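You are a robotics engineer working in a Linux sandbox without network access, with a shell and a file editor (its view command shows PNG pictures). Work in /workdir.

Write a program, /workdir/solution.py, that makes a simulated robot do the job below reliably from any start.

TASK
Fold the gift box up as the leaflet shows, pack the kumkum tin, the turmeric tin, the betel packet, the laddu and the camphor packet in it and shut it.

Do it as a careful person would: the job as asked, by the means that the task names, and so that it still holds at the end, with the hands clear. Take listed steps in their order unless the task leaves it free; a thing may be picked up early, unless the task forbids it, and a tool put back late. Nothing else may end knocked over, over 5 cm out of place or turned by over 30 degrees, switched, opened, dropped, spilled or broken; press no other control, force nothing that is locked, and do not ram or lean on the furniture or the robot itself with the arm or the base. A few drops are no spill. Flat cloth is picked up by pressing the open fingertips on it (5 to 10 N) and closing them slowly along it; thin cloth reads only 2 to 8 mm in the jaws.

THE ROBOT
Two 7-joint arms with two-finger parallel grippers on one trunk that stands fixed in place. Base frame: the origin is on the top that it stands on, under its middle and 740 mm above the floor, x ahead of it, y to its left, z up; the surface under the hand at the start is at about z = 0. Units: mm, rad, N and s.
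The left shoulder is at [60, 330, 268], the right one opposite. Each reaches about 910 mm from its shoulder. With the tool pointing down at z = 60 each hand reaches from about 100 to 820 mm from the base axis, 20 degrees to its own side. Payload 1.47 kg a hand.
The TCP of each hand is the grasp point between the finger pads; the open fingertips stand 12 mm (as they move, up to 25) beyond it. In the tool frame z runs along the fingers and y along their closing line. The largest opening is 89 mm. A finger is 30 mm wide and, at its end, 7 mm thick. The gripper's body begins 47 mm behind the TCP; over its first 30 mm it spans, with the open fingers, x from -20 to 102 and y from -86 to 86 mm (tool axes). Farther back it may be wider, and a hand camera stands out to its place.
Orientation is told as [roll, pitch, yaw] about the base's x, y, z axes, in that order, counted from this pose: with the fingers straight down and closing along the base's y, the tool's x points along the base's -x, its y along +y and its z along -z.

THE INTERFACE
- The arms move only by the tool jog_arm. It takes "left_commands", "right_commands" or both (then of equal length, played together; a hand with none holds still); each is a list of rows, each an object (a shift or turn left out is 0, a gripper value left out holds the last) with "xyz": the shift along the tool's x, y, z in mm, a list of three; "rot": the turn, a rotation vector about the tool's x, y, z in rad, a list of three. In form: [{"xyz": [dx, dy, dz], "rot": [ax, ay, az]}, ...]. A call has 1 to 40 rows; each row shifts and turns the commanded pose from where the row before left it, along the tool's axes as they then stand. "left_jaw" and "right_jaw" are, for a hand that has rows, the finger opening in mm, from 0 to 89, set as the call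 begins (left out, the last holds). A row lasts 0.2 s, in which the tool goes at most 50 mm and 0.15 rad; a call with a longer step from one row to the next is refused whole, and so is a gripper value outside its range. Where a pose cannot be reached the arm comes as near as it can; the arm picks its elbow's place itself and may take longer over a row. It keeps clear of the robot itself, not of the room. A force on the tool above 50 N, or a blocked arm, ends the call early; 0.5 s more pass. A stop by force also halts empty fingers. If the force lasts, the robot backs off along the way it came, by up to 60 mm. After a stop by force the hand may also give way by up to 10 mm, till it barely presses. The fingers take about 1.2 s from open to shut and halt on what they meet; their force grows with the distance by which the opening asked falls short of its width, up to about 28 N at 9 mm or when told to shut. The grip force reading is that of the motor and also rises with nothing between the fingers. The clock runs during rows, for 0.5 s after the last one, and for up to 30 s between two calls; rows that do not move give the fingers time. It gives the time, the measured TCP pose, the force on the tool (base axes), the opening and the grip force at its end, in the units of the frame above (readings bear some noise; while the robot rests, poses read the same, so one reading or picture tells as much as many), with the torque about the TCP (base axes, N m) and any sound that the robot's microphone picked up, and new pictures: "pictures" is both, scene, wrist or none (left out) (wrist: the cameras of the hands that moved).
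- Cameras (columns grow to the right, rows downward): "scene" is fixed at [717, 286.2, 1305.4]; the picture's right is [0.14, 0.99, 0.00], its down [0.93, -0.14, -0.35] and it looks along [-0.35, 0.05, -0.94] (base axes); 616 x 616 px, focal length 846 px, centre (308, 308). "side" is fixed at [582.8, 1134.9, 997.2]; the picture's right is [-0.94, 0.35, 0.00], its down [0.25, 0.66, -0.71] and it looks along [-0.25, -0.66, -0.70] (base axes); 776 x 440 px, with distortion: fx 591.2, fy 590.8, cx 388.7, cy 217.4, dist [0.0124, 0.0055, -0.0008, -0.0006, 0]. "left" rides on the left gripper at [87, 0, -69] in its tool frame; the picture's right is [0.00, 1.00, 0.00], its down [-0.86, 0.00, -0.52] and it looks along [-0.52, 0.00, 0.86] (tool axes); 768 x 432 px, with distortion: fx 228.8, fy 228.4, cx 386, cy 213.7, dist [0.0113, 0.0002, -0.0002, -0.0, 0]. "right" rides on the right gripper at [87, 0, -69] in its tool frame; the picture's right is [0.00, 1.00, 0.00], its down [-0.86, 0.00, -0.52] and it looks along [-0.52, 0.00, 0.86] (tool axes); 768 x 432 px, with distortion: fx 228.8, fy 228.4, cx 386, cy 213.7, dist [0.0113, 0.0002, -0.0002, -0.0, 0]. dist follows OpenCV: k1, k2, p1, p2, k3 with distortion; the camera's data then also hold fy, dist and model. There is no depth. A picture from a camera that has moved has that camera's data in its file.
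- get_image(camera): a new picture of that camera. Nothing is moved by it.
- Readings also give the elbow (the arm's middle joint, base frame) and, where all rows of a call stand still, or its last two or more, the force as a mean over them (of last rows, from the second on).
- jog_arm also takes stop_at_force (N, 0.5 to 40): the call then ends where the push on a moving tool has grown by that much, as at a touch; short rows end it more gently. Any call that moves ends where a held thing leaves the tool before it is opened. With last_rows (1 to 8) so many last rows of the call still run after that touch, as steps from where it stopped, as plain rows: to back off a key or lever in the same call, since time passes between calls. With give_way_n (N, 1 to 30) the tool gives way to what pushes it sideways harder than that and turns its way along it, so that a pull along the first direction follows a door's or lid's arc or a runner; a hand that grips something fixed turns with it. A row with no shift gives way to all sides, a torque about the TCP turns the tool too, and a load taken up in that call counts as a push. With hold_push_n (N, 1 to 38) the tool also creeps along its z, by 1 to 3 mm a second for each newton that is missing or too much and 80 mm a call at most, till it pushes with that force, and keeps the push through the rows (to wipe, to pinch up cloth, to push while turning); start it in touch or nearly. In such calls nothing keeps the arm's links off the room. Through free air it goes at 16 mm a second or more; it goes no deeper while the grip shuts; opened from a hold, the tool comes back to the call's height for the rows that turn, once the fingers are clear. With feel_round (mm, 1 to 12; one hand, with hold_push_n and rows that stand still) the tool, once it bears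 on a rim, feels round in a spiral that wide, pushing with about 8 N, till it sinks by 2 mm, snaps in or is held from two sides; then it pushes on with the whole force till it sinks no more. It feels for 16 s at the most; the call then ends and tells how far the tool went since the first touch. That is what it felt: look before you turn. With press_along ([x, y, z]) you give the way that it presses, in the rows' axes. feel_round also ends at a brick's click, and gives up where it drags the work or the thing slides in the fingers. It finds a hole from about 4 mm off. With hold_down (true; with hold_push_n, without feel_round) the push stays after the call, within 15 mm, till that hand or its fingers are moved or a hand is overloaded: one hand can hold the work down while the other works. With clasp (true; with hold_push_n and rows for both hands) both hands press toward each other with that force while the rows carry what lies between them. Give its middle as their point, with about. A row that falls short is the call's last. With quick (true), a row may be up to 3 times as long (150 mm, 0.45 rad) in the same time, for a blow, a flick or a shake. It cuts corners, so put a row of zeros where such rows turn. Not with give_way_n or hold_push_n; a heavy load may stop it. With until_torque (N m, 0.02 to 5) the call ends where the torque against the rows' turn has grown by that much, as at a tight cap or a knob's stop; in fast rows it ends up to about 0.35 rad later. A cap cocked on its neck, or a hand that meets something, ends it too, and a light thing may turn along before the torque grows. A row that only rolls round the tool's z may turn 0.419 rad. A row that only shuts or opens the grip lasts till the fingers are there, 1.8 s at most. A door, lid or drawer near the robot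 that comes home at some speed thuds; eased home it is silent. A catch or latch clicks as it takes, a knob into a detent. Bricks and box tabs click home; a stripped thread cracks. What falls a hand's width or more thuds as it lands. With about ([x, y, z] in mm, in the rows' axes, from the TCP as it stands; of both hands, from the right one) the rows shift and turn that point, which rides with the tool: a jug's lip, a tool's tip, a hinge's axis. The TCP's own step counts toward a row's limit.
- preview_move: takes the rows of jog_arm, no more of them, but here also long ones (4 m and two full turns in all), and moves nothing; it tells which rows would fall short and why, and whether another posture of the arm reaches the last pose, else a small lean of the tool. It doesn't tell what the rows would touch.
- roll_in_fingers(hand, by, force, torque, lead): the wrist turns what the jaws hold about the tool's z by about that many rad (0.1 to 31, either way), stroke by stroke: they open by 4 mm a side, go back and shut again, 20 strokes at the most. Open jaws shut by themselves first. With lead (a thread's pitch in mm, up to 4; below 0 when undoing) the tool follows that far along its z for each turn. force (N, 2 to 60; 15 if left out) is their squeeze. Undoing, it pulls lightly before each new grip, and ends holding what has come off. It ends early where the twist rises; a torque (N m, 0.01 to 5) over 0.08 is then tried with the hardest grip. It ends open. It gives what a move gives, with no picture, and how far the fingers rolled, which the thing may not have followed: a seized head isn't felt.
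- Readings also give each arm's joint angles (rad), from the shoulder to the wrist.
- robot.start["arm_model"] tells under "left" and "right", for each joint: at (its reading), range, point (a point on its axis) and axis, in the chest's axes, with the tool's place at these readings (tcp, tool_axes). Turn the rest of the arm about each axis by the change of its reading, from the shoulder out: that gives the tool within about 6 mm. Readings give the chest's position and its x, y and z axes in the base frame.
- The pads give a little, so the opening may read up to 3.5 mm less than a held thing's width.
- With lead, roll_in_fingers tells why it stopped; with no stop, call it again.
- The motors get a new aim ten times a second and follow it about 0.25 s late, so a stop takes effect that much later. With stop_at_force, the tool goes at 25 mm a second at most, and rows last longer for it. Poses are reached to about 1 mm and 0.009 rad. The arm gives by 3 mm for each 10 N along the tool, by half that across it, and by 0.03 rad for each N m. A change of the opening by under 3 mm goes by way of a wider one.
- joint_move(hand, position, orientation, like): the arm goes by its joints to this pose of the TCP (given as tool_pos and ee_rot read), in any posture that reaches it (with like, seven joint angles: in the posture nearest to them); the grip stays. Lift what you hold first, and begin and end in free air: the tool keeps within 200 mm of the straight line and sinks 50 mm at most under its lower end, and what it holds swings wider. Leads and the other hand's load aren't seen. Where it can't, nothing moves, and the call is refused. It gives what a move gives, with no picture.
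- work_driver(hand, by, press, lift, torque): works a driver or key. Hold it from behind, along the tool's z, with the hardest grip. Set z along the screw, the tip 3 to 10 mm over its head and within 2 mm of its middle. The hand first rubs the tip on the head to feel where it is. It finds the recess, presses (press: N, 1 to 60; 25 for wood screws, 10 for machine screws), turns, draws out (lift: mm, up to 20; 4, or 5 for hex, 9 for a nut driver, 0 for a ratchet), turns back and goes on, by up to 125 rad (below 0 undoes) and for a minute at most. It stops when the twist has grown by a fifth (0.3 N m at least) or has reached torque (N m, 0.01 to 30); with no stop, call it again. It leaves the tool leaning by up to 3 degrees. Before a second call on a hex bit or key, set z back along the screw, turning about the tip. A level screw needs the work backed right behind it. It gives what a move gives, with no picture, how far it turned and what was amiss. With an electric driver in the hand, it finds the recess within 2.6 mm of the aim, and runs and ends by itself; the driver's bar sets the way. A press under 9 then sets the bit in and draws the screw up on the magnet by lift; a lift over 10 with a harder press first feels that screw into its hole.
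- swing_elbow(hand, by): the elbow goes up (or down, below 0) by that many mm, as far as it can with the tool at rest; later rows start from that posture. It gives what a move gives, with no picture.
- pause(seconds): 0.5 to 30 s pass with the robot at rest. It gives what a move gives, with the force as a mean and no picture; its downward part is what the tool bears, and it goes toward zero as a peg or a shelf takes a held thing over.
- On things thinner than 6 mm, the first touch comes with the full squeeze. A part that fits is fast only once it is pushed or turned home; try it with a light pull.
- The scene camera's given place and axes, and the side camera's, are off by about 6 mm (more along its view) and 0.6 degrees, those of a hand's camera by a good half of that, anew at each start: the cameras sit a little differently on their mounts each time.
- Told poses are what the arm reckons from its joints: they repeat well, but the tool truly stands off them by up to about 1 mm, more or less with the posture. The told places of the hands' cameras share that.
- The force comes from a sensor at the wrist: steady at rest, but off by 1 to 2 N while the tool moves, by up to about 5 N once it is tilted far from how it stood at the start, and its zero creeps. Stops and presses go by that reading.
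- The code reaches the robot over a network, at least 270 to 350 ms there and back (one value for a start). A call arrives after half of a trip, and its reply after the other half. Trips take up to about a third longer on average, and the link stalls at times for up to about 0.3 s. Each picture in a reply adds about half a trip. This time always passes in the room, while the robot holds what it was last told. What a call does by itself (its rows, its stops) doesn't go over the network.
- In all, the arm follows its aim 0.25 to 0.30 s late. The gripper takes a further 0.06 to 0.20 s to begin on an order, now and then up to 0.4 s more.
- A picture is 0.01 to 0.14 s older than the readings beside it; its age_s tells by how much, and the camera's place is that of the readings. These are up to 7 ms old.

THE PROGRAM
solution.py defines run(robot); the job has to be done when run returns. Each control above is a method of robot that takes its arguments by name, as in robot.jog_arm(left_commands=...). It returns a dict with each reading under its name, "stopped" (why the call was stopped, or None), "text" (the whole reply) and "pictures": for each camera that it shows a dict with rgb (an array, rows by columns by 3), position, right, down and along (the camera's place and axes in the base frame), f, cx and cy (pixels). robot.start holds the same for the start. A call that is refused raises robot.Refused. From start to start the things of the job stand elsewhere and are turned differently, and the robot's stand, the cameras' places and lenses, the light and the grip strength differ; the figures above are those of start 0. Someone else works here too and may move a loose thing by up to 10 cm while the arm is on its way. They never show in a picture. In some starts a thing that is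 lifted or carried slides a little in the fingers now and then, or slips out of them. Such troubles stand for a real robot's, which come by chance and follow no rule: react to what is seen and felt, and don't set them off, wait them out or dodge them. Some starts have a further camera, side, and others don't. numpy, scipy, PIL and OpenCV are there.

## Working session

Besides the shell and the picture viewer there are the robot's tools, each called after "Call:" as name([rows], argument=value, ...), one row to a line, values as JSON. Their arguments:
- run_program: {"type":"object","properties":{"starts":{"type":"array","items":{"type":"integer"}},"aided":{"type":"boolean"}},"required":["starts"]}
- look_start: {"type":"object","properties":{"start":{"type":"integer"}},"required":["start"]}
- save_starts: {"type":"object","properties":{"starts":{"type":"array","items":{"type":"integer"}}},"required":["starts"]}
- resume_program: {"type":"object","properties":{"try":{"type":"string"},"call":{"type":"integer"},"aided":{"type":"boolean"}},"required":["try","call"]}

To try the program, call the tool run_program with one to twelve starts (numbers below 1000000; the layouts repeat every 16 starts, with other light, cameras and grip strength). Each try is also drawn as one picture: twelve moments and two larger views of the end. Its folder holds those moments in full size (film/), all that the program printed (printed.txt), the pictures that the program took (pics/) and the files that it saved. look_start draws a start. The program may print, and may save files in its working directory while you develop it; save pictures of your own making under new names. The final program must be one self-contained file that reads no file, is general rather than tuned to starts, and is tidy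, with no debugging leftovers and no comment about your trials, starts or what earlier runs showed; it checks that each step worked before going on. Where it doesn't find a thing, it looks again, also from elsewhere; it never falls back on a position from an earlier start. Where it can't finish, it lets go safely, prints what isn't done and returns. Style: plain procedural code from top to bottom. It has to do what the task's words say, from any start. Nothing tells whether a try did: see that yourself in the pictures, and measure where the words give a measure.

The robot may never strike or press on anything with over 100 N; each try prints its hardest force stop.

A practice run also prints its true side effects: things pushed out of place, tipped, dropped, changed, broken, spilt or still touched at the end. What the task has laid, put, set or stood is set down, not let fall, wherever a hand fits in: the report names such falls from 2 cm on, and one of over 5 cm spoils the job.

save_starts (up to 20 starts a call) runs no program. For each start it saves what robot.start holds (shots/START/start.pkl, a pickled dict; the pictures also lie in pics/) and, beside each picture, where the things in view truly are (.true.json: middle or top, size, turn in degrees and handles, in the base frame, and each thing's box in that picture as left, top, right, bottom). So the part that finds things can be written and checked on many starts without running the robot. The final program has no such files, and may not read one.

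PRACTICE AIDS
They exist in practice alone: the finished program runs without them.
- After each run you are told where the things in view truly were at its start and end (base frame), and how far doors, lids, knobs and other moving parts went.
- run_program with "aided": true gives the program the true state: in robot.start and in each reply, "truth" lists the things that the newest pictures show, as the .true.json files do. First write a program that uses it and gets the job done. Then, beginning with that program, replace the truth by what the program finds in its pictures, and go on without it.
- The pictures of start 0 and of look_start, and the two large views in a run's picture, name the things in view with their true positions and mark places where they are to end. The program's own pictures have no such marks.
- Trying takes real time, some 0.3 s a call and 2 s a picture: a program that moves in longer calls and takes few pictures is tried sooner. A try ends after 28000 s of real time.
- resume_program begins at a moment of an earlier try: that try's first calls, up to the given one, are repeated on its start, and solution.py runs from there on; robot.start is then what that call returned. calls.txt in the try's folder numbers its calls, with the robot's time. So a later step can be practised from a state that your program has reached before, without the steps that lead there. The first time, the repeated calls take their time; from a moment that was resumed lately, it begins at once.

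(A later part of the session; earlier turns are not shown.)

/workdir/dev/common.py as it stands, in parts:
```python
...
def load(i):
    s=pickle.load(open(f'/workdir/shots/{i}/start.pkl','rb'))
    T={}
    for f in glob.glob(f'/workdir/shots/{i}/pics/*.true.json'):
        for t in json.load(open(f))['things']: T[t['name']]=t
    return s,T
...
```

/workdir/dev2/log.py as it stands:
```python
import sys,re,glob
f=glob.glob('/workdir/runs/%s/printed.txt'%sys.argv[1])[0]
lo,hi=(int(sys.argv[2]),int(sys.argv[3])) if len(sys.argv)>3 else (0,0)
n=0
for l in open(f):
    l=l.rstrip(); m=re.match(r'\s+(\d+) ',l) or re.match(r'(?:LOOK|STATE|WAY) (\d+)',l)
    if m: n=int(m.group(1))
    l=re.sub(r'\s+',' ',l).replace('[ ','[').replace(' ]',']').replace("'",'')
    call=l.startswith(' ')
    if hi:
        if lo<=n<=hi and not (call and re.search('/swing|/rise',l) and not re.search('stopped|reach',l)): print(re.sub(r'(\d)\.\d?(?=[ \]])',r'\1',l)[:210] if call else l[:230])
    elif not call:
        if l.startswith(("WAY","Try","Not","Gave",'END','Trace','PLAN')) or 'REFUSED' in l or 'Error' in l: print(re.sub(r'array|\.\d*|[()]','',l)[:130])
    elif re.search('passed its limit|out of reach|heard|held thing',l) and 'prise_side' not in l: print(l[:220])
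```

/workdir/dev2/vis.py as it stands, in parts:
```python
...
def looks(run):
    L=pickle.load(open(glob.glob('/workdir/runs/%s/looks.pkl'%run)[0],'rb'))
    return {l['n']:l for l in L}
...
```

```bash
cd /workdir; cat src/h_walls.py src/i_pack.py
```

```text
# ---------------------------------------------------------------- the front wall

FRONT_REACH = 109  # from the front hinge to the free edge of the inner wall
FRONT_DOUBT = {"front": range(0, 91, 6), "top": range(0, 91, 15), "inner": range(0, 91, 15)}


def tip_forward_path(s):
    return [turn(X, angle, (0, -WALL_Y, 0)) @ on_side(s, -38, 1, 0, 14) for angle in np.linspace(0, 50, 8)]


def tip_forward_ways():
    return [way(hand, tip_forward_path(s)[::7], rests=[(-60, -140), (60, -140)], lifts=(-140, 140, -171, END_Y), s=s)
            for hand in HANDS for s in BOTH]


def tip_forward(choice):
    """Tips the box over its front hinge, so that the front panels are left standing off the table."""
    hand, path = choice.hand, tip_forward_path(choice.s)
    pinch_side(hand, choice.s, -38, 1, z=14)
    work(hand, path[1:], rest=10, holding=True)
    work(hand, path[-2::-1])
    let_go(hand)
    job.folds["front"] = 24
    look(hand, doubt={"front": range(0, 41, 4)})
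    if job.folds["front"] < 16:
        raise Stuck("the front wall lies flat again")


def over_wall(x, z):
    return aim((x, -WALL_Y + 5, z), (0, 1))


def front_ways():
    ways = []
    for s in BOTH:
        x = 60 * s
        roller = [on_front(x, s, 125, 22, 0), on_front(x, s, 7, 100, 0), on_front(x, s, -24, 20, 0, 12), on_front(x, s, -16, 56, 44, -42)]
        prop = aim((-35 * s, 35, CARD), (0, 1), 44)
        ways += [way(hand, [*roller, on_front(x, s, z=8), on_front(x, s, z=75)], [prop] * 4 + [over_wall(-66 * s, 57)] * 2,
                     lifts=(-100, 100, -171, 0), s=s, prop=prop) for hand in HANDS]
    return ways


def roll_front(hand, s):
    """With one closed hand, raises the front wall and rolls its top and the inner wall over into the box."""
    def corner(out, z, lean=0, flank=7):
        return on_front(60 * s, s, out, z, 0, lean, flank)

    def at_edge(angle):
        below = 24 - 12 * (angle - 24) / 66
        return corner(FRONT_REACH * cos(angle) + 1.5 * sin(angle), 1.5 + FRONT_REACH * sin(angle) - below)

    def over_top(angle):
        return corner(-7 * (angle - 90) / 90 + 39 * cos(angle) + 1.5 * sin(angle), 52.5 + 42.5 * sin(angle) - 1.5 * cos(angle))

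    start = np.clip(job.folds["front"], 19, 60)
    outside = shift(-20 * Y) @ at_edge(start)
    work(hand, [raised(outside, 110)], jaw=0)
    work(hand, [outside], pace=20)
    work(hand, [at_edge(start)], pace=2, stop_at_force=2)
    work(hand, [at_edge(angle) for angle in np.linspace(start + 5, 90, 13)] + [over_top(angle) for angle in range(100, 171, 10)])
    work(hand, [corner(-6 - 36 * cos(angle), 55 - 36 * sin(angle), 0.27 * max(angle - 30, 0), -7) for angle in range(0, 76, 15)], pace=6)
    work(hand, [corner(-35, 30), corner(-40, 125)], pace=20)
    job.folds.update(front=49, top=50, inner=30)


def squeeze_front(hand, s):
    """Gathers the sprung front wall and inner wall between the fingers and presses them together."""
    def outer_pad(out, z, opening, lean=0):
        return on_front(60 * s, s, out, z, opening, lean, -opening / 2)

    work(hand, [raised(outer_pad(44, 0, 80), 125)], jaw=80)
    work(hand, [outer_pad(44, 29, 80)])
    work(hand, [outer_pad(51 * cos(angle) + 1.5, 29 + 51 * (sin(angle) - sin(51)), 80) for angle in np.linspace(51, 90, 7)], pace=8)
    work(hand, [outer_pad(0, 41, 80, lean) for lean in range(-7, -43, -7)], rest=1)
    for opening in (62, 44):
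        work(hand, [outer_pad(0, 42, opening, -42)], jaw=opening, rest=1)
    if reading(hand, "grip_width") > 50:
        raise Stuck("the inner wall is not bent far enough")
    upright = ((0, 42, -34), (1, 42, -27), (1.5, 42, -20), (3, 38, -17), (4, 34, -14), (7, 31, -9), (11, 29, -4), (17, 25, 0))
    work(hand, [outer_pad(out, z, 44, lean) for out, z, lean in upright], pace=4, rest=1)
    work(hand, [outer_pad(5, 22, 26)], jaw=26, pace=3, rest=1)
    work(hand, [outer_pad(3, 9, 26)], pace=4, rest=1)
    work(hand, [outer_pad(1.5, 8, 12)], jaw=0, pace=4, rest=30)
    if reading(hand, "grip_width") > 11:
        jog(hand, [], rest=30)
    if not 6 < reading(hand, "grip_width") < 12:
        raise Stuck("the inner wall does not lie against the front wall")


def click_front(hand, s):
    """One hand presses the wall top down while the other eases its pinch, so that the tabs slide into their slots."""
    prop = OTHER[hand]
    work(prop, [raised(aim_in_box(prop), 80)])
    work(prop, [over_wall(-66 * s, 80)], jaw=0, rest=2)
    press_down(prop, over_wall(-66 * s, 57), 35)
    for pinches in (3, 2, 1, 0):
        for opening in (4, 7.2):
            jog(hand, [], jaw=opening, rest=3)
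        work(hand, [on_front(60 * s, s, -5, 8, 26)], jaw=26, rest=2)
        if job.clicks >= 2 or pinches == 0:
            break
        work(hand, [on_front(60 * s, s, -4.5, 8, 12)], jaw=0, rest=20)
    work(hand, [on_front(60 * s, s, z=75), on_front(100 * s, s, z=110)])
    rise(prop)
    if job.clicks < 2:
        raise Stuck("the tabs did not click")


def fold_front(choice):
    """One hand pins the floor down while the other folds the double front wall."""
    hand, prop, s = choice.hand, OTHER[choice.hand], choice.s
    travel(hand, placed(job.spot) @ choice.keys[hand][0])
    travel(prop, placed(job.spot) @ choice.prop, jaw=44)
    press_down(prop, choice.prop, 28)
    look(hand)
    if job.folds["top"] + job.folds["inner"] < 60:
        roll_front(hand, s)
        look(hand)
    squeeze_front(hand, s)
    job.folds.update(front=90, top=72, inner=107)
    click_front(hand, s)
    settle({"front": 90, "top": 72, "inner": 107, ("ear", 1, -1): 90, ("ear", -1, -1): 90})
    look(hand)


# ---------------------------------------------------------------- the back wall, the lid's wings and its flap

LID_REACH, FLAP_REACH = FLAP_Y - WALL_Y, END_Y - WALL_Y  # from the back hinge to the flap's hinge and to its edge
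LID_DOUBT = {"back": range(10, 71, 5)}
FLAP_DOUBT = LID_DOUBT | {"flap": (0, 30, 58, 80)}


def tip_back_path(s):
    return [turn(-X, angle, (0, WALL_Y, 0)) @ on_front(50 * s, s) for angle in np.linspace(0, 55, 8)]


def tip_back_ways():
    return [way(hand, tip_back_path(s)[::7], rests=[(-60, 200), (60, 200)], lifts=(-140, 140, -WALL_Y, END_Y), s=s)
            for hand in HANDS for s in BOTH]


def tip_back(choice):
    """Tips the tray over its back hinge, so that the lid is left standing off the table."""
    hand, path = choice.hand, tip_back_path(choice.s)
    pinch_front(hand, 50 * choice.s, choice.s)
    work(hand, path[1:], rest=5, holding=True)
    work(hand, path[-2::-1])
    let_go(hand)
    job.folds["back"] = 15
    look(hand, doubt={"back": range(0, 31, 3)})
    if job.folds["back"] < 9:
        raise Stuck("the back wall lies flat again")


def on_flap(s, depth=55):
    """The grip on the upright lid, so deep below the flap's edge."""
    return aim((58 * s, WALL_Y, FLAP_REACH + 1.5 - depth), (s, 0), CARD)


def at_flap_edge(s, angle, gap=-1, below=None):
    """An open hand with its rear finger behind the flap's edge, when the lid stands at this angle."""
    below = below or np.interp(angle, (20, 60), (30, 20))
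    return aim((58 * s, WALL_Y + FLAP_REACH * cos(angle) + gap - 25, 1.5 + FLAP_REACH * sin(angle) - below), (s, 0), 50)


def raising_keys(s):
    """The hand on the tray, at side s, and the other hand as it raises the lid."""
    return [(on_front(50 * s, s), at_flap_edge(-s, angle, 12)) for angle in (np.clip(job.folds["back"], 12, 45), 50, 102)]


def raise_lid(hand, s, depth):
    """One hand holds the tray; the other catches the flap's edge, swings the back wall and lid upright and takes hold of them."""
    holder, start = OTHER[hand], np.clip(job.folds["back"], 12, 45)
    pinch_front(hand, 50 * s, s)
    travel(holder, placed(job.spot) @ at_flap_edge(-s, start, 12), jaw=50)
    work(holder, [at_flap_edge(-s, start, 12)], pace=30)
    work(holder, [at_flap_edge(-s, angle) for angle in np.linspace(start, 98, 16)], rest=3)
    job.folds.update(back=90)
    work(holder, [at_flap_edge(-s, 90, 0, 22), at_flap_edge(-s, 90, 0, depth - 3)])
    pinch(holder, [on_flap(-s, depth)], "the lid")


def on_wing(s, sideways, out, ahead, z=122):
    """A closed hand beside wing s of the upright lid, its camera to the side or to the front."""
    point = (s * (WING_X + out), WALL_Y - ahead, z)
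    return aim(point, (s, 0), 0, 34.4, (0, -1)) if sideways else aim(point, (0, -1), 0, 19, (0.28 * s, -0.17))


def wing_path(s, sideways, angles):
    across, along = (15, 6) if sideways else (7, 15)
    radii = np.interp(angles, (0, 60, 90, 125), (31, 33, 26, 33))
    return [on_wing(s, sideways, radius * cos(angle) + 1.5 * sin(angle) + across,
                    radius * sin(angle) - 1.5 * cos(angle) + along * np.interp(angle, (70, 110), (-1, 1)))
            for angle, radius in zip(angles, radii)]


def wing_ways(wings):
    """On its way between the tray and the wing, the hand keeps more or less wide of the arm that holds the lid."""
    ways = []
    for s, sideways, wide in lattice(wings, (0, 1), (30, 100)).astype(int):
        detour = [on_front((50 + out) * s, s, 3, z) for out, z in ((0, 75), (wide, 130), (wide, 265))]
        pairs = raising_keys(s) + [(pose, on_flap(-s)) for pose in (*detour[1:], *wing_path(s, sideways, (0, 170)))]
        ways += [way(hand, *zip(*pairs), lifts=(-140, 140, 0, END_Y), s=s, sideways=sideways, detour=detour) for hand in HANDS]
    return ways


def fold_wing(choice):
    """While the other hand holds the lid upright, this one sweeps a wing round to the front and well past square."""
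    hand, holder, s, sideways = choice.hand, OTHER[choice.hand], choice.s, choice.sideways
    behind = shift((2 * s, 26 if sideways else 16, 0)) @ wing_path(s, sideways, [0])[0]
    raise_lid(hand, s, 55)
    jog(hand, [], jaw=36, rest=2)
    work(hand, choice.detour)
    travel(hand, placed(job.spot) @ behind, jaw=0)
    work(hand, [behind])
    work(hand, wing_path(s, sideways, [*np.linspace(0, 90, 7), *np.linspace(100, 170, 6)]), rest=16)
    work(hand, [*wing_path(s, sideways, [120]), on_wing(s, sideways, 35, 45), on_wing(s, sideways, 40, 70, 250)])
    travel(hand, placed(job.spot) @ choice.detour[2], jaw=50)
    work(hand, choice.detour[1:2])
    pinch_front(hand, 50 * s, s, 8, 50)
    jog(holder, [], jaw=50, rest=3)
    work(holder, [*(at_flap_edge(-s, angle) for angle in np.linspace(80, 44, 6)), at_flap_edge(-s, 42, 14)])
    job.folds.update({"back": 38, ("wing", s): 97})
    rise(holder)
    let_go(hand, 36)
    look(hand, holder, doubt=LID_DOUBT | {("wing", s): (0, 45, 97)})
    if job.folds["wing", s] < 70:
        raise Stuck("a wing of the lid did not stay in")
    settle({("wing", s): 93})


def flap_path(s, moves):
    """The flap, held near its hinge, as the lid is laid back to each angle and the hand leans forward."""
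    hinge = np.array([0, WALL_Y, LID_REACH + 1.5])
    return [shift(LID_REACH * np.array([0, cos(angle), sin(angle) - 1])) @ turn(X, lean, hinge) @ on_flap(s, 33) for angle, lean in moves]


def flap_ways():
    return [way(hand, *zip(*raising_keys(s), (on_front(50 * s, s), *flap_path(-s, [(22, 48)]))), lifts=(-140, 140, 0, END_Y), s=s)
            for hand in HANDS for s in BOTH]


def fold_flap(choice):
    """Holds the flap upright and lays the lid back under it, so that it is bent well past square."""
    hand, holder, s = choice.hand, OTHER[choice.hand], choice.s
    raise_lid(hand, s, 33)
    work(holder, flap_path(-s, [*np.linspace((90, 0), (25, 15), 8), *np.linspace((25, 15), (22, 48), 5)]), rest=7, holding=True)
    work(holder, flap_path(-s, np.linspace((22, 48), (45, 15), 6)))
    jog(holder, [], jaw=30, rest=2)
    jog(holder, [job.aims[holder] @ shift(-60 * Z)])
    job.folds.update(back=37, lid=4, flap=58)
    rise(holder)
    let_go(hand, 36)
    look(hand, holder, doubt=FLAP_DOUBT)
    if job.folds["flap"] < 35:
        raise Stuck("the lid's flap did not stay in")


# ---------------------------------------------------------------- packing the gifts

SEEN = 0.5  # the score from which a gift counts as seen
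GRIP_HEIGHT, OVER_WALLS = 4, 70  # of the fingertips: above a gift's foot, and above the table while carrying


def spot_gift(pictures, gift, near, reach):
    """Notes where the pictures show a gift, and tells whether they do."""
    spot, score = find_gift(pictures, gift, near, reach)
    job.gifts.pop(gift, None)
    if score > SEEN:
        job.gifts[gift] = spot
    return score > SEEN


def seek(gift):
    """Looks for the gifts from above the board, then from other places, till this one is seen."""
    board, box = job.board[:3, 3], placed(job.spot)[:3, 3]
    for hand, part in [(hand, part) for part in (0, 1, 0.5) for hand in sorted(HANDS, key=lambda hand: np.linalg.norm(BASE[hand] - board))]:
        if not overlook(hand, board + part * (box - board)):
            continue
        pictures = [take("scene"), take(hand)]
        spot, score = find_board(pictures)
        if score > 1.2:
            note_board(spot)
        for other in GIFTS:
            if other not in job.packed:
                spot_gift(pictures, other, (board + box) / 2, np.linalg.norm(board - box) / 2 + 250)
        if gift in job.gifts:
            return
    raise Stuck(f"the {gift} cannot be found")


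def finger_room(poses, opening, gift):
    """The gap that a hand keeps from the box and the other gifts as it comes down to each pose."""
    points = [box_rims(np.array([*job.spot, *(job.folds[name] for name in HINGES)]))[0]]
    points += [carried(gift_poses(spot[None])[0], gift_outline(other) + 18 * Z) for other, spot in job.gifts.items() if other != gift]
    points = np.concatenate(points)
    points = points[(points[:, 2] > 10) & (np.linalg.norm(points[:, :2] - job.gifts[gift][:2], axis=1) < 200)]
    fingers = [(x, s * (opening / 2 + 4 + max(-z, 0) / 2), z) for x in (-10, 0, 10) for s in BOTH for z in (16, 4, -8, -20)]
    balls, radii = np.concatenate([fingers, HAND_BALLS[1:4]]), np.append([5] * len(fingers), RADII[1:4])
    return np.min([(np.linalg.norm(carried(shift(z * Z) @ poses, balls)[:, :, None] - points, axis=-1) - radii[:, None]).min((1, 2), initial=99)
                   for z in (0, 25, 50)], 0)


def best_grip(hand, gift):
    """The best grip that a hand has on a gift: its pose, the gift's measures between and along the fingers, and its leeway."""
    (length, width, _), frame = GIFTS[gift][0], gift_poses(job.gifts[gift][None])[0]
    yaws, leans = lattice(range(0, 360, 90 if "packet" in gift else 15), (0, 10, -10, 20, -20, 30, -30)).T
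    spans = np.where(yaws % 180 == 90, width, length)
    poses = np.array([frame @ turn(Z, yaw) @ aim((0, 0, GRIP_HEIGHT + 13 * abs(sin(lean))), (0, 1), span, lean, (0, 1))
                      for yaw, lean, span in zip(yaws, leans, spans)])
    rooms = np.min([leeway(hand, poses), leeway(hand, shift(OVER_WALLS * Z) @ poses), ENOUGH + 2 * finger_room(poses, length + 12, gift)], 0)
    effort = np.abs(posture(hand, poses)[0][:, 6] - posture(hand, job.aims[hand])[0][6]) / 30
    best = np.argmax(np.minimum(rooms, 25) + np.minimum(rooms, ENOUGH) - 0.8 * np.abs(leans) - (length - spans) - effort)
    return SimpleNamespace(pose=poses[best], span=spans[best], depth=length + width - spans[best], room=rooms[best])


def in_place(gift, facing, span, depth):
    """The hand as it sets a gift into its place in the box, the fingers closing along the box."""
    x, front = GIFTS[gift][2]
    return aim((x, front + depth / 2, CARD + GRIP_HEIGHT), (0, facing), span)


def pack_ways(gift):
    grips = {hand: best_grip(hand, gift) for hand in HANDS}
    best = min(max(grip.room for grip in grips.values()), ENOUGH + 10)
    return [way(hand, [in_place(gift, facing, grip.span, grip.depth)], dislike=2 * max(best - grip.room, 0), gift=gift, facing=facing)
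            for hand, grip in grips.items() for facing in BOTH if grip.room > best - 20]


def reach_gift(hand, gift, end):
    """Brings the open hand down round a gift, after a close look at whether it is still there, and gives the grip."""
    grip = best_grip(hand, gift)
    for _ in range(4):
        hover = shift(OVER_WALLS * Z) @ grip.pose
        make_room(hand, [grip.pose, *sweep(hand, hover, raised(end, OVER_WALLS))])
        travel(hand, hover)
        jog(hand, [hover], jaw=grip.span + 16)
        if not spot_gift([take("scene"), take(hand)], gift, job.gifts[gift], 130):
            raise Stuck(f"the {gift} is no longer there")
        grip = best_grip(hand, gift)
        if grip.room < TOO_TIGHT:
            raise Stuck(f"the {hand} hand cannot get at the {gift}")
        offset, rotation = map(np.linalg.norm, difference(hover, shift(OVER_WALLS * Z) @ grip.pose))
        if offset < 20 and rotation < 0.6:
            jog(hand, [shift(40 * Z) @ grip.pose], jaw=grip.span + 12, pace=20, rest=1)
            if not lower(hand, grip.pose):
                raise Stuck(f"the fingers met something above the {gift}")
            return grip
    raise Stuck(f"the {gift} does not keep still")


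def lower(hand, pose, holding=False):
    """Goes down to a pose, stopping at a touch, and tells whether it came near it."""
    if jog(hand, [pose], pace=4, stop_at_force=4, holding=holding)["stopped"]:
        jog(hand, [shift(3 * Z) @ job.aims[hand]], holding=holding)
    return measured(hand)[2, 3] < pose[2, 3] + 11


def take_gently(hand, gift, span):
    """Shuts the jaws step by step till they hold a gift with the force that it bears."""
    force, opening = GIFTS[gift][1], span + 4 - GIFTS[gift][1] / 2
    while opening > span - 12 - force / 3:
        jog(hand, [], jaw=opening, rest=3)
        lack = force - reading(hand, "gripper_force")
        if lack < force / 4:
            return
        opening -= lack / 3.3
    raise Stuck(f"the {hand} hand missed the {gift}")


def holds(hand):
    return reading(hand, "gripper_force") > 1.5 and reading(hand, "grip_width") > 12


def carry(hand, end):
    """Takes a gift to the place above a pose: just over the walls or, where the lid is in the way, over that."""
    for height in (OVER_WALLS, travel_height()):
        path = passage(hand, raised(end, height), height)[1]
        if not within(placed(job.spot) @ shift(175 * Y), path[:, :3, 3], 200, 125).any():
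            break
    jog(hand, path, pace=35, holding=True)


def set_down(hand, pose):
    """Lowers a gift till it stands, and lets go of it."""
    jog(hand, [raised(pose, OVER_WALLS - 8)], pace=20, holding=True)
    if not lower(hand, shift(9 * Z) @ pose, holding=True):
        raise Stuck("something is in the way of a gift")
    jog(hand, [shift(-2 * Z) @ pose], pace=0.8, stop_at_force=1.5, holding=True)
    if not holds(hand):
        raise Stuck("a gift slipped before it stood")
    jog(hand, [], jaw=reading(hand, "grip_width") + 8, rest=2)
    jog(hand, [shift(30 * Z) @ job.aims[hand]], pace=10)
    rise(hand)


def pack_gift(choice):
    """Takes a gift from where it is and stands it in its place in the box; failing that, back where it was."""
    hand, gift = choice.hand, choice.gift
    grip = reach_gift(hand, gift, placed(job.spot) @ choice.keys[hand][0])
    place = in_place(gift, choice.facing, grip.span, grip.depth)
    del job.gifts[gift]
    take_gently(hand, gift, grip.span)
    try:
        carry(hand, placed(job.spot) @ place)
        if not box_in_place(hand):
            raise Stuck("the box has been moved")
        set_down(hand, placed(job.spot) @ place)
    except Stuck:
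        jog(hand, [], rest=2)
        if holds(hand):
            carry(hand, grip.pose)
            set_down(hand, grip.pose)
        raise
    job.packed.append(gift)
    job.gifts[gift] = np.array([*(placed(job.spot) @ place)[:2, 3], job.spot[2] + 90 * (grip.span < grip.depth)])
```

```bash
cd /workdir; python3 dev2/log.py 097_start2 | tail -60 | cut -c1-260; python3 dev2/log.py 097_start2 625 648 | cut -c1-220
```

```text
PLAN lift 0 room 28 cpu 0 right, floor, 0, 0, 4, [149, 3, 275], [149, 48, 275]
WAY 34 lift_side room 19 {hand: right, dislike: 5, s: 1, y: 25, facing: 1}
WAY 83 crease_side room 11 {hand: right, dislike: 0, s: 1, facing: 1}
PLAN lift 0 room 36 cpu 3 left, side, 1, -1, 32, [153, 46, 272], [213, -73, 452]
WAY 124 lift_side room 38 {hand: left, dislike: 5, s: -1, y: -25, facing: -1}
WAY 175 crease_side room 43 {hand: left, dislike: 0, s: -1, facing: -1}
WAY 194 fold_ear room 70 {hand: left, dislike: 0, s: -1, t: -1, facing: 1}
WAY 206 fold_ear room 57 {hand: left, dislike: 0, s: 1, t: -1, facing: -1}
PLAN lift 0 room 63 cpu 4 left, side, -1, -1, 15, [192, -57, 98], [237, -42, 195]
WAY 229 fold_ear room 34 {hand: left, dislike: 0, s: -1, t: 1, facing: -1}
WAY 241 fold_ear room 19 {hand: left, dislike: 0, s: 1, t: 1, facing: 1}
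WAY 253 tip_forward room 39 {hand: left, dislike: 0, s: -1}
WAY 265 fold_front room 19 {hand: left, dislike: 0, s: -1}
 300 592s l fold_front/click_front tip [-61.6 -59.5 9.4] F [-2.8 -3.3 0.1] w 9.6 g 14.9 heard: click, click
WAY 312 tip_back room 56 {hand: left, dislike: 0, s: -1}
PLAN lift 0 room 23 cpu 15 right, front, 0, -1, 9, [237, -16, -162], [297, 73, -199]
WAY 339 fold_wing room 23 {hand: left, dislike: 0, s: 1, sideways: 0}
PLAN lift 0 room 26 cpu 9 right, front, 0, -1, 7, [294, 75, -199], [234, 120, -162]
WAY 387 fold_wing room 25 {hand: left, dislike: 0, s: -1, sideways: 0}
WAY 423 fold_flap room 24 {hand: left, dislike: 0, s: -1}
WAY 451 pack_gift room 93 {hand: left, dislike: 0, gift: kumkum tin, facing: 1}
Trying again, as the kumkum tin is no longer there
WAY 468 pack_gift room 53 {hand: left, dislike: 0, gift: kumkum tin, facing: -1}
WAY 494 pack_gift room 62 {hand: left, dislike: 0, gift: turmeric tin, facing: 1}
Trying again, as the left hand cannot get at the turmeric tin
WAY 509 pack_gift room 48 {hand: right, dislike: 0, gift: turmeric tin, facing: -1}
Trying again, as the right hand cannot get at the turmeric tin
WAY 524 pack_gift room 42 {hand: right, dislike: 6, gift: turmeric tin, facing: 1}
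526 REFUSED joint_move it found no way there; nothing moved
 527 1022s r travel/swing tip [-255.4 64.5 218.6] F [1.1 -0.5 0.5] w 78.0 g 0.1 right hand out of reach, approached as far as the arm can: row 10 (row 10: the arm is stretched; short by 35.0
Trying again, as the right hand stopped short: out of reach
WAY 537 pack_gift room 37 {hand: right, dislike: 12, gift: turmeric tin, facing: 1}
539 REFUSED joint_move it found no way there; nothing moved
 540 1040s r travel/swing tip [-255.2 62.5 223.1] F [1.2 -0.3 0.1] w 88.8 g 0.1 right hand out of reach, approached as far as the arm can: row 10 (row 10: the arm is stretched; short by 34.0
Trying again, as the right hand stopped short: out of reach
WAY 550 pack_gift room 37 {hand: right, dislike: 12, gift: turmeric tin, facing: -1}
552 REFUSED joint_move it found no way there; nothing moved
 553 1058s r travel/swing tip [-302.1 85.2 226.9] F [1.1 -0.6 0.1] w 88.8 g 0.1 right hand out of reach, approached as far as the arm can: row 11 (row 11: the arm is stretched; short by 26.0
Trying again, as the right hand stopped short: out of reach
WAY 567 pack_gift room 50 {hand: left, dislike: 12, gift: turmeric tin, facing: 1}
Trying again, as the left hand stopped short: stopped in row 4 left hand: the force on the tool passed its limit at 50 N the readi
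WAY 579 pack_gift room 38 {hand: left, dislike: 24, gift: turmeric tin, facing: 1}
Trying again, as the left hand stopped short: stopped in row 4 left hand: the force on the tool passed its limit at 50 N the readi
PLAN lift 0 room 68 cpu 2 right, front, 0, -1, 5, [230, 119, -162], [290, 89, -177]
WAY 604 pack_gift room 68 {hand: left, dislike: 0, gift: turmeric tin, facing: -1}
Trying again, as the left hand stopped short: stopped in row 4 left hand: the force on the tool passed its limit at 50 N the readi
WAY 617 pack_gift room 49 {hand: left, dislike: 18, gift: turmeric tin, facing: -1}
Trying again, as the left hand stopped short: stopped in row 4 left hand: the force on the tool passed its limit at 50 N the readi
WAY 630 pack_gift room 44 {hand: right, dislike: 24, gift: turmeric tin, facing: -1}
632 REFUSED joint_move it found no way there; nothing moved
 633 1182s r travel/swing tip [-266.9 -20.7 223.3] F [1.3 -0.5 -0.2] w 85.6 g 0.0 right hand out of reach, approached as far as the arm can: row 11 (row 11: the arm is stretched; short by 21.0
Trying again, as the right hand stopped short: out of reach
WAY 645 pack_gift room 44 {hand: left, dislike: 24, gift: turmeric tin, facing: -1}
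Trying again, as the left hand stopped short: stopped in row 4 left hand: the force on the tool passed its limit at 50 N the readi
WAY 658 pack_gift room 33 {hand: right, dislike: 24, gift: turmeric tin, facing: 1}
660 REFUSED joint_move it found no way there; nothing moved
 661 1224s r travel/swing tip [-223.5 -23.5 221.7] F [1.1 -0.1 -0.3] w 88.4 g 0.1 right hand out of reach, approached as far as the arm can: row 10 (row 10: the arm is stretched; short by 29.0
Gave up, as the right hand stopped short: out of reach Not done: pack the turmeric tin, pack the betel packet, pack the laddu, pac
END gifts [-56 26 13] [-40 -203 19] [78 -327 19] [18 -263 24] [-5 -351 19]
END 665 1229s
LOOK 626 [s, l, r] [290.2 89.5 -177.8] err [-0.3 -0.5 -0.8] share 0.94 hits 271 cpu 0.5 fr=89 to=71/84 in=107 ba=38 li=3/0 fl=62/60 s+=90 w+=95/90 e++=85 e+-=90 s-=90/89 w-=93/91 e-+=85/86 e--=89/90
STATE 626 1168s
LOOK 630 [s, r] [289.6 89.7 -177.3] err [0.4 -0.7 -0.3] share 0.96 hits 224 cpu 0.4 fr=91/90 to=72/84 in=107/95 ba=39/40 li=3/0 fl=59/60 s+=93/89 w+=95/90 e++=85/85 e+-=90/90 s-=91 w-=94/91 e-+=85 e--=90/90
WAY 630 pack_gift room 44 {hand: right, dislike: 24, gift: turmeric tin, facing: -1}
632 REFUSED joint_move it found no way there; nothing moved
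 633 1182s r travel/swing tip [-266 -20 223] F [1 -0 -0] w 85 g 0 right hand out of reach, approached as far as the arm can: row 11 (row 11: the arm is stretched; short by 21.0
 634 1184s l do_steps/free_hands tip [-112 -235 317] F [0 0 0] w 88 g 0.0
 635 1185s l do_steps/free_hands tip [-112 -235 317] F [0 0 0] w 88 g 0.1
 636 1186s r do_steps/free_hands tip [-266 -20 225] F [1 -0 -0] w 88 g 0.0
 637 1187s r do_steps/free_hands tip [-266 -20 225] F [1 -0 -0] w 88 g 0.0
Trying again, as the right hand stopped short: out of reach.
LOOK 640 [s, l, r] [290.3 87.6 -177.6] err [-0.2 1.4 -0.6] share 0.95 hits 320 cpu 0.4 fr=90/90 to=72/84 in=107/95 ba=39/40 li=3/0 fl=62/60 s+=91/89 w+=94/90 e++=85/85 e+-=90/90 s-=91/89 w-=94/91 e-+=85/86 e--=90/90
STATE 640 1187s
LOOK 645 [s, l] [289.1 89.6 -177.6] err [0.8 -0.6 -0.6] share 0.97 hits 316 cpu 0.4 fr=91/90 to=72/84 in=107/95 ba=39/40 li=3/0 fl=60/60 s+=93/89 w+=94/90 e++=85/85 e+-=89/90 s-=92/89 w-=94/91 e-+=85/86 e--=89/90
WAY 645 pack_gift room 44 {hand: left, dislike: 24, gift: turmeric tin, facing: -1}
 647 1202s l pack_gift/reach_gift tip [-324 -10 129] F [2 0 1] w 53 g 0 stopped in row 4 (left hand): the force on the tool passed i
 648 1204s r do_steps/free_hands tip [-75 337 317] F [1 0 -0] w 88 g 0.2
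```

View /workdir/runs/097_start2/film.png

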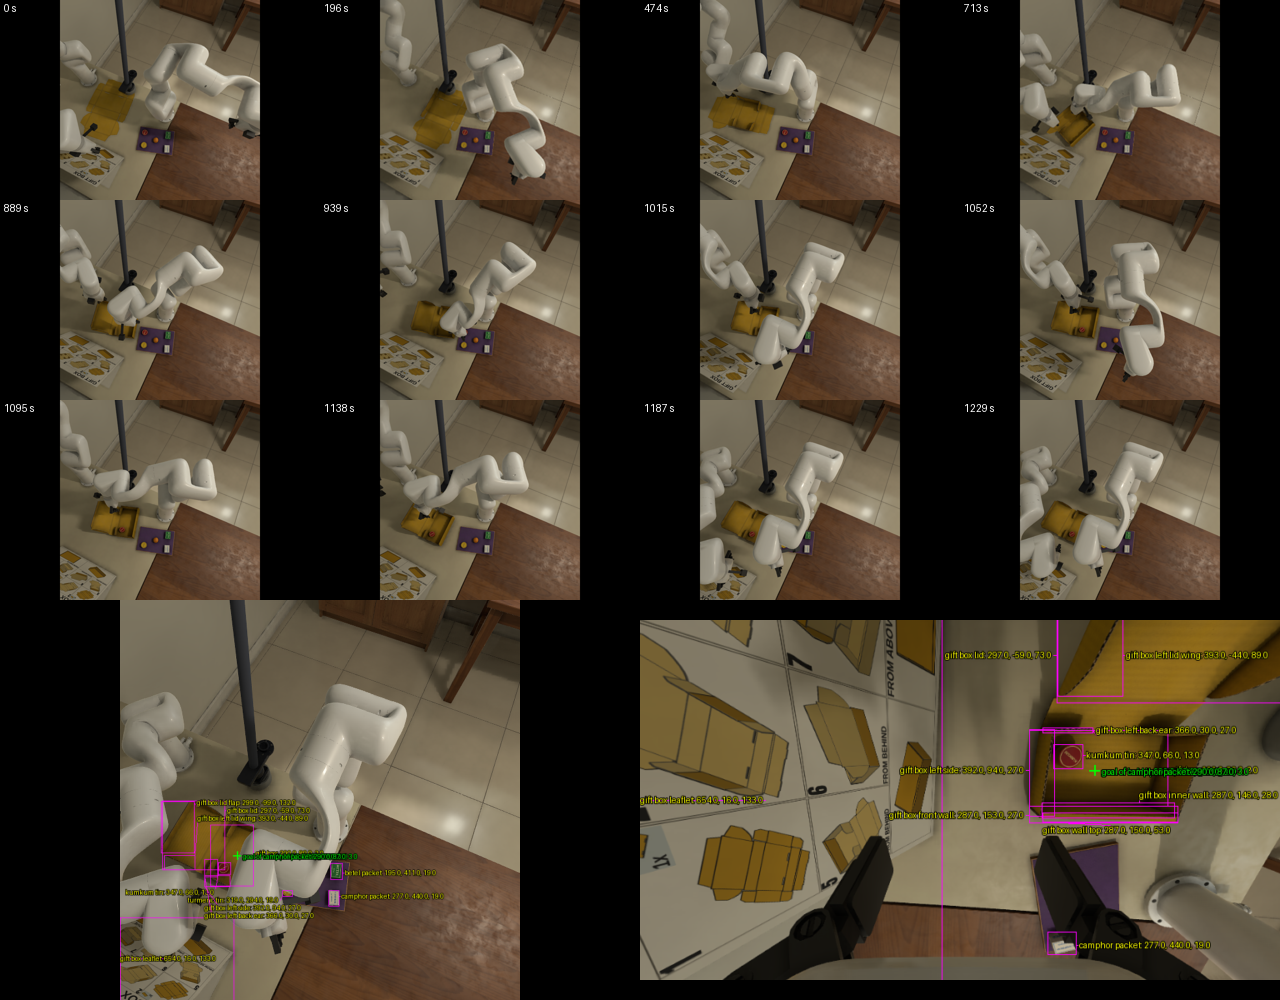

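View /workdir/runs/097_start4/film.png

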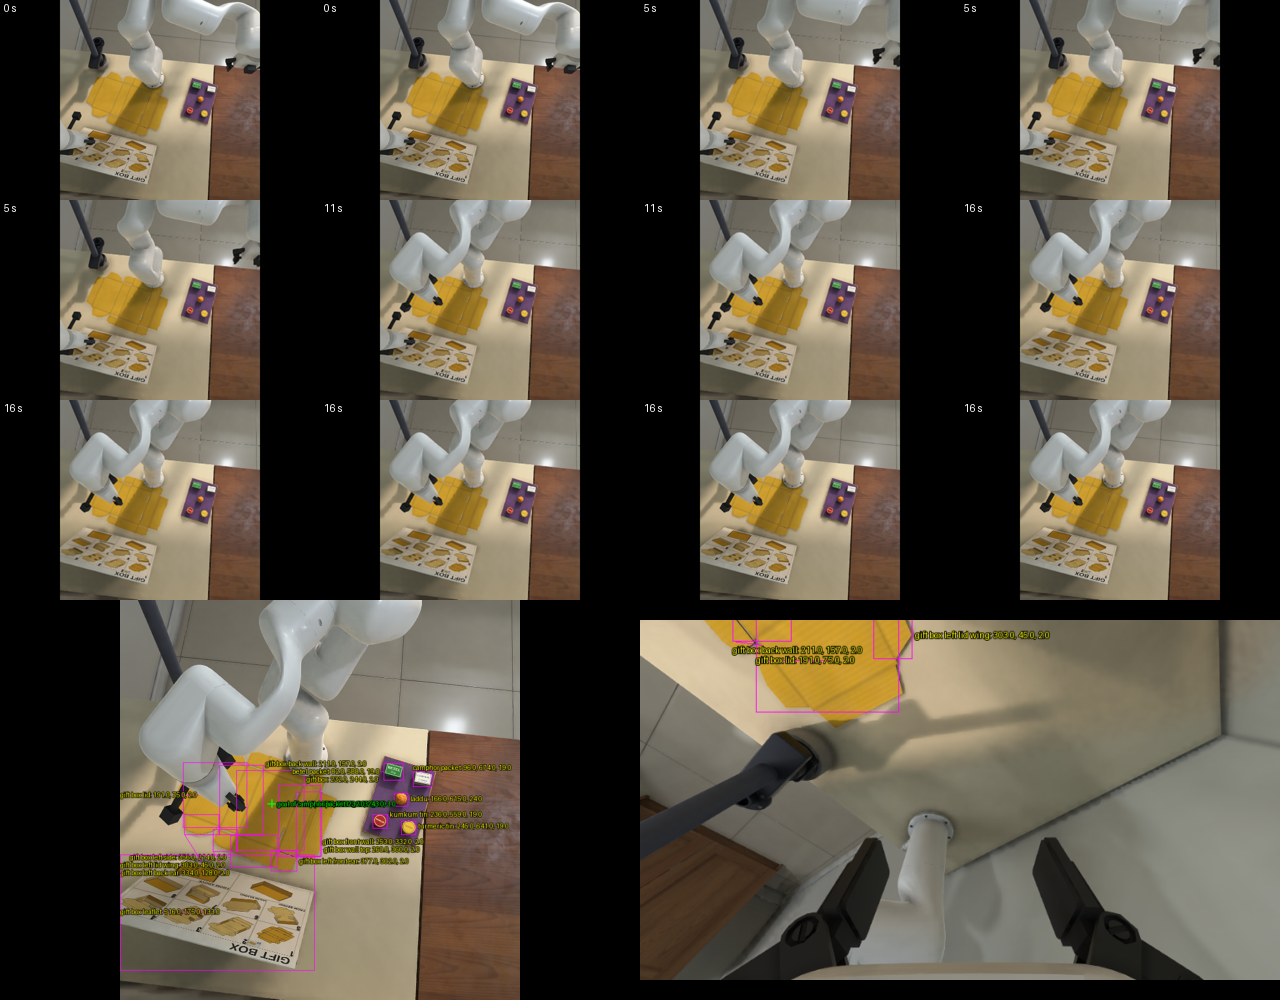

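```bash
cd /workdir; grep -n "tin\|packet\|laddu\|ROOM" runs/097_start2/printed.txt | cut -c1-200 | head -50; sed -n 1,200p dev2/vis.py
```

```text
2:ROOM [544.1   6.6 271. ] 269.0 [261.7 352.4  16. ] [148.  -72.2 277.2]
427:LOOK 448 kumkum tin [238.6 259.6  11. ] score 0.67 err [-4.4 -2.4  4. ] z 19
428:LOOK 448 turmeric tin [473.8  72.7  -2. ] score 1.13 err [ 154.8 -221.3  -13. ] z 19
429:LOOK 448 betel packet [196.3 410.   12. ] score 1.70 err [ 1.3 -1.  -7. ] z 19
430:LOOK 448 laddu [256.8 351.9  -3. ] score 0.72 err [ -1.2   0.9 -18. ] z 24
431:LOOK 448 camphor packet [278.6 441.6  25. ] score 1.31 err [1.6 1.6 2. ] z 19
435:WAY 451 pack_gift room 93 {'hand': 'left', 'dislike': 0, 'gift': 'kumkum tin', 'facing': 1}
438:LOOK 455 kumkum tin [235.8 265.4 -16. ] score 0.46 err [ -7.2   3.4 -23. ] z 19
443:Trying again, as the kumkum tin is no longer there.
446:LOOK 465 kumkum tin [237.8 260.   11. ] score 0.59 err [-5.2 -2.   4. ] z 19
447:LOOK 465 turmeric tin [472.5  73.    2. ] score 1.13 err [ 153.5 -221.    -9. ] z 19
448:LOOK 465 betel packet [195.9 411.   18. ] score 1.70 err [ 0.9 -0.  -1. ] z 19
449:LOOK 465 laddu [256.3 351.    0. ] score 0.73 err [ -1.7  -0.  -15. ] z 24
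450:LOOK 465 camphor packet [277.3 441.5  25. ] score 1.27 err [0.3 1.5 2. ] z 19
454:WAY 468 pack_gift room 53 {'hand': 'left', 'dislike': 0, 'gift': 'kumkum tin', 'facing': -1}
458:LOOK 473 kumkum tin [242.8 261.  -16. ] score 1.39 err [ -0.2  -1.  -23. ] z 19
462:LOOK 478 kumkum tin [244.1 260.3 -18. ] score 0.79 err [  1.1  -1.7 -25. ] z 19
478:WAY 494 pack_gift room 62 {'hand': 'left', 'dislike': 0, 'gift': 'turmeric tin', 'facing': 1}
481:LOOK 498 turmeric tin [486.2 108.2  -2. ] score 0.97 err [ 167.2 -185.8  -13. ] z 19
486:Trying again, as the left hand cannot get at the turmeric tin.
492:WAY 509 pack_gift room 48 {'hand': 'right', 'dislike': 0, 'gift': 'turmeric tin', 'facing': -1}
496:LOOK 514 turmeric tin [612.7 116.5   5. ] score 0.56 err [ 293.7 -177.5   -6. ] z 19
501:Trying again, as the right hand cannot get at the turmeric tin.
506:WAY 524 pack_gift room 42 {'hand': 'right', 'dislike': 6, 'gift': 'turmeric tin', 'facing': 1}
519:WAY 537 pack_gift room 37 {'hand': 'right', 'dislike': 12, 'gift': 'turmeric tin', 'facing': 1}
532:WAY 550 pack_gift room 37 {'hand': 'right', 'dislike': 12, 'gift': 'turmeric tin', 'facing': -1}
549:WAY 567 pack_gift room 50 {'hand': 'left', 'dislike': 12, 'gift': 'turmeric tin', 'facing': 1}
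561:WAY 579 pack_gift room 38 {'hand': 'left', 'dislike': 24, 'gift': 'turmeric tin', 'facing': 1}
585:WAY 604 pack_gift room 68 {'hand': 'left', 'dislike': 0, 'gift': 'turmeric tin', 'facing': -1}
598:WAY 617 pack_gift room 49 {'hand': 'left', 'dislike': 18, 'gift': 'turmeric tin', 'facing': -1}
611:WAY 630 pack_gift room 44 {'hand': 'right', 'dislike': 24, 'gift': 'turmeric tin', 'facing': -1}
626:WAY 645 pack_gift room 44 {'hand': 'left', 'dislike': 24, 'gift': 'turmeric tin', 'facing': -1}
639:WAY 658 pack_gift room 33 {'hand': 'right', 'dislike': 24, 'gift': 'turmeric tin', 'facing': 1}
647:Gave up, as the right hand stopped short: out of reach. Not done: pack the turmeric tin, pack the betel packet, pack the laddu, pack the camphor packet, shut the lid.
import sys,time,pickle,glob
exec(''.join(open(f).read() for f in sorted(glob.glob('/workdir/src/*.py'))))
np.set_printoptions(precision=1,suppress=True,linewidth=220)
def short(n): return n[:2] if isinstance(n, str) else n[0][0] + "".join("+" if v > 0 else "-" for v in n[1:])
def looks(run):
    L=pickle.load(open(glob.glob('/workdir/runs/%s/looks.pkl'%run)[0],'rb'))
    return {l['n']:l for l in L}
def setup(l):
    job.spot,job.folds,job.mounts,job.mount_weight=l['spot'],dict(l['folds']),l['mounts'],l['weight']
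    job.settled=l.get('settled',{}); job.readings={}
    for h in HANDS:
        pose=unpolar(h,(300,90*SIGN[h],600,0,0,0))
        for p in l['pictures']:
            if p['name']==h:
                R=np.stack([p['right'],p['down'],p['along']],1)@np.linalg.inv(np.array([[0,1,0],[-.856,0,-.517],[-.517,0,.856]]).T); pose=np.eye(4); pose[:3,:3]=R; pose[:3,3]=p['position']-R@[87,0,-69]
        job.readings.update({h+'_tool_pos':pose[:3,3],h+'_ee_rot':Rotation.from_matrix(pose[:3,:3]@UPRIGHT).as_euler('xyz')})
    return [{**prepared(p['name'],dict(p,rgb=cv2.imdecode(p['rgb'],1))),**({'arms':p['arms']} if 'arms' in p else {})} for p in l['pictures']]
def overlay(p,spot,folds,mounts=None,crop=True,H=430):
    im=cv2.resize(p['rgb'][...,::-1].copy(),None,fx=2,fy=2,interpolation=cv2.INTER_CUBIC); Q=[]
    for c in panel_corners(folds):
        q=project(p,carried(placed(spot),c),mounts)*2+0.5; Q.append(q); cv2.polylines(im,[np.int32(np.clip(q,-9999,9999)*8)],1,(255,0,0),1,cv2.LINE_AA,3)
    if crop:
        Q=np.concatenate(Q); a=np.int32(np.maximum(Q.min(0)-40,0)); b=np.int32(Q.max(0)+40); im=im[a[1]:b[1],a[0]:b[0]]
    return cv2.resize(im,(int(im.shape[1]*H/im.shape[0]),H),interpolation=cv2.INTER_AREA)
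def sheet(rows,name='/tmp/o.png'):
    rows=[np.hstack(r) for r in rows]; W=max(r.shape[1] for r in rows)
    cv2.imwrite(name,np.vstack([np.pad(r,((0,0),(0,W-r.shape[1]),(0,0))) for r in rows]))
def err(spot,ts): return np.append((spot[:2]-ts[:2])@placed(ts)[:2,:2],wrap(spot[2]-ts[2]))
```

```bash
cd /workdir; python3 - <<'E'
import pickle
L=pickle.load(open('runs/097_start2/looks.pkl','rb'))
for l in L:
    t=l['things'].get('gift box leaflet')
    print(l['n'], t and [round(v) for v in t['centre']], end='; ')
E
python3 dev2/log.py 097_start0 | tail -40 | cut -c1-220
```

```text
0 [545, 6, 133]; 8 [545, 6, 133]; 10 [545, 6, 133]; 19 [545, 6, 133]; 22 [545, 6, 133]; 31 [545, 6, 133]; 34 [545, 6, 133]; 45 [545, 6, 133]; 56 [545, 6, 133]; 67 [545, 6, 133]; 79 [545, 6, 133]; 83 [545, 6, 133]; 99 [545, 6, 133]; 110 [545, 6, 133]; 112 [545, 6, 133]; 120 [545, 6, 133]; 124 [545, 6, 133]; 136 [545, 6, 133]; 147 [545, 6, 133]; 159 [545, 6, 133]; 171 [545, 6, 133]; 175 [545, 6, 133]; 191 [545, 6, 133]; 194 [545, 6, 133]; 203 [545, 6, 133]; 206 [545, 6, 133]; 215 [545, 6, 133]; 218 [545, 6, 133]; 226 [545, 6, 133]; 229 [545, 6, 133]; 238 [545, 6, 133]; 241 [545, 6, 133]; 250 [545, 6, 133]; 253 [545, 6, 133]; 262 [545, 6, 133]; 265 [545, 6, 133]; 274 [545, 6, 133]; 282 [545, 6, 133]; 306 [545, 6, 133]; 312 [545, 6, 133]; 321 [545, 6, 133]; 327 [545, 6, 133]; 335 [545, 6, 133]; 339 [545, 6, 133]; 369 [545, 6, 133]; 375 [545, 6, 133]; 383 [545, 6, 133]; 387 [545, 6, 133]; 417 [545, 6, 133]; 423 [545, 6, 133]; 442 [545, 6, 133]; 448 [545, 6, 133]; 451 [545, 6, 133]; 455 [545, 6, 133]; 462 [545, 6, 133]; 465 [545, 6, 133]; 468 [545, 6, 133]; 473 [545, 6, 133]; 478 [545, 6, 133]; 485 [545, 6, 133]; 494 [545, 6, 133]; 498 [552, 6, 133]; 505 [552, 6, 133]; 509 [552, 6, 133]; 514 [563,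 5, 133]; 521 [563, 5, 133]; 524 [563, 5, 133]; 534 [563, 5, 133]; 537 [563, 5, 133]; 547 [563, 5, 133]; 550 [563, 5, 133]; 560 [563, 5, 133]; 567 [563, 5, 133]; 576 [654, 15, 133]; 579 [654, 15, 133]; 588 [654, 16, 133]; 592 [654, 16, 133]; 600 [654, 16, 133]; 604 [654, 16, 133]; 614 [654, 16, 133]; 617 [654, 16, 133]; 626 [653, 16, 133]; 630 [653, 16, 133]; 640 [653, 16, 133]; 645 [653, 16, 133]; 654 [654, 16, 133]; 658 [654, 16, 133]; 550 REFUSED joint_move it found no way there; nothing moved
 551 1081s l travel/swing tip [-30.6 -20.2 214.8] F [-0.2 -0.8 -0.6] w 35.2 g 0.0 left hand out of reach, approached as far as the arm can: row 3 (row 3: the arm would meet the other arm; shor
Trying again, as the left hand stopped short: out of reach
560 REFUSED joint_move it found no way there; nothing moved
 561 1093s l travel/swing tip [-27. -13.8 225.3] F [-0.1 -0.8 -0.5] w 60.5 g 0.1 left hand out of reach, approached as far as the arm can: row 1 (row 1: the arm would meet the other arm; shor
Trying again, as the left hand stopped short: out of reach
PLAN lift 0 room 43 cpu 2 right, front, 0, 1, 23, [250, 85, -29], [340, 190, 135]
569 REFUSED joint_move it found no way there; nothing moved
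 570 1105s l travel/swing tip [-26.9 -14. 232.5] F [-0.2 -0.5 -0.3] w 85.2 g 0.1 left hand out of reach, approached as far as the arm can: row 1 (row 1: the arm would meet the other arm; shor
Trying again, as the left hand stopped short: out of reach
PLAN lift 0 room 43 cpu 3 left, front, 0, -1, 23, [250, 86 , -29], [340, 191 , 135]
WAY 592 fold_flap room 43 {hand: left, dislike: 0, s: 1}
WAY 620 pack_gift room 50 {hand: left, dislike: 0, gift: kumkum tin, facing: -1}
WAY 640 pack_gift room 35 {hand: left, dislike: 0, gift: turmeric tin, facing: -1}
WAY 661 pack_gift room 52 {hand: left, dislike: 0, gift: betel packet, facing: -1}
WAY 682 pack_gift room 59 {hand: left, dislike: 0, gift: laddu, facing: -1}
 692 1322s l pack_gift/take_gently tip [33.5 -253.8 12.7] F [-0.1 0.6 -0.6] w 39.3 g 0.0 stopped in row 3 (left hand): the held thing left the tool;
WAY 710 pack_gift room 52 {hand: left, dislike: 0, gift: camphor packet, facing: -1}
WAY 732 shut_lid room 15 {hand: right, dislike: 0}
 748 1428s r shut_lid/rise tip [0. 27.6 64.2] F [-0. -0.4 0.6] w 0.0 g 22.8 right hand out of reach, approached as far as the arm can: row 1 (row 1: the arm would meet the other arm; sho
 752 1432s r do_steps/free_hands tip [0.2 27.2 64.7] F [-0.3 -0.4 0.7] w 0.0 g 22.3 right hand out of reach, approached as far as the arm can: row 1 (row 1: the arm would meet the other arm; sho
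Trying again, as the right hand stopped short: out of reach
PLAN lift 0 room 39 cpu 2 right, side, 1, -1, 20, [341, 190, 135], [311, 190, -7]
 765 1454s r pinch_side/pinch tip [104.7 -1.8 34.2] F [-0.8 0.2 3.] w 26.8 g 17.6 stopped in row 5 (right hand): the held thing left the tool;
Trying again, as the right hand missed a side
PLAN lift 0 room 40 cpu 4 right, side, 1, 1, 19, [335, 197, 135], [305, 197, 0]
 782 1488s r pinch_side/pinch tip [104.5 -1.6 33.9] F [-0.4 -0.1 2.3] w 26.8 g 20.8 stopped in row 5 (right hand): the held thing left the tool;
Trying again, as the right hand missed a side
PLAN lift 0 room 43 cpu 2 right, side, -1, -1, 19, [339, 196, 136], [309, 181, 1]
Trying again, as the right hand missed a side
PLAN lift 0 room 35 cpu 2 left, front, 0, -1, 19, [333, 205, 136], [318, 175, 1]
Trying again, as the left hand missed the front wall
PLAN lift 0 room 40 cpu 2 left, front, 0, 1, 19, [342, 210, 136], [312, 180, 1]
Trying again, as the left hand missed the front wall
PLAN lift 0 room 37 cpu 2 left, side, -1, -1, 20, [349, 215, 136], [274, 125, -5]
Trying again, as the left hand missed a side
PLAN lift 0 room 37 cpu 2 left, side, 1, -1, 20, [357, 207, 136], [297, 207, -5]
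Gave up, as the left hand missed a side Not done: shut the lid
END gifts [-52 23 13] [60 27 13] [-34 -22 13] [4 27 18] [42 -23 13]
END 863 1622s
```

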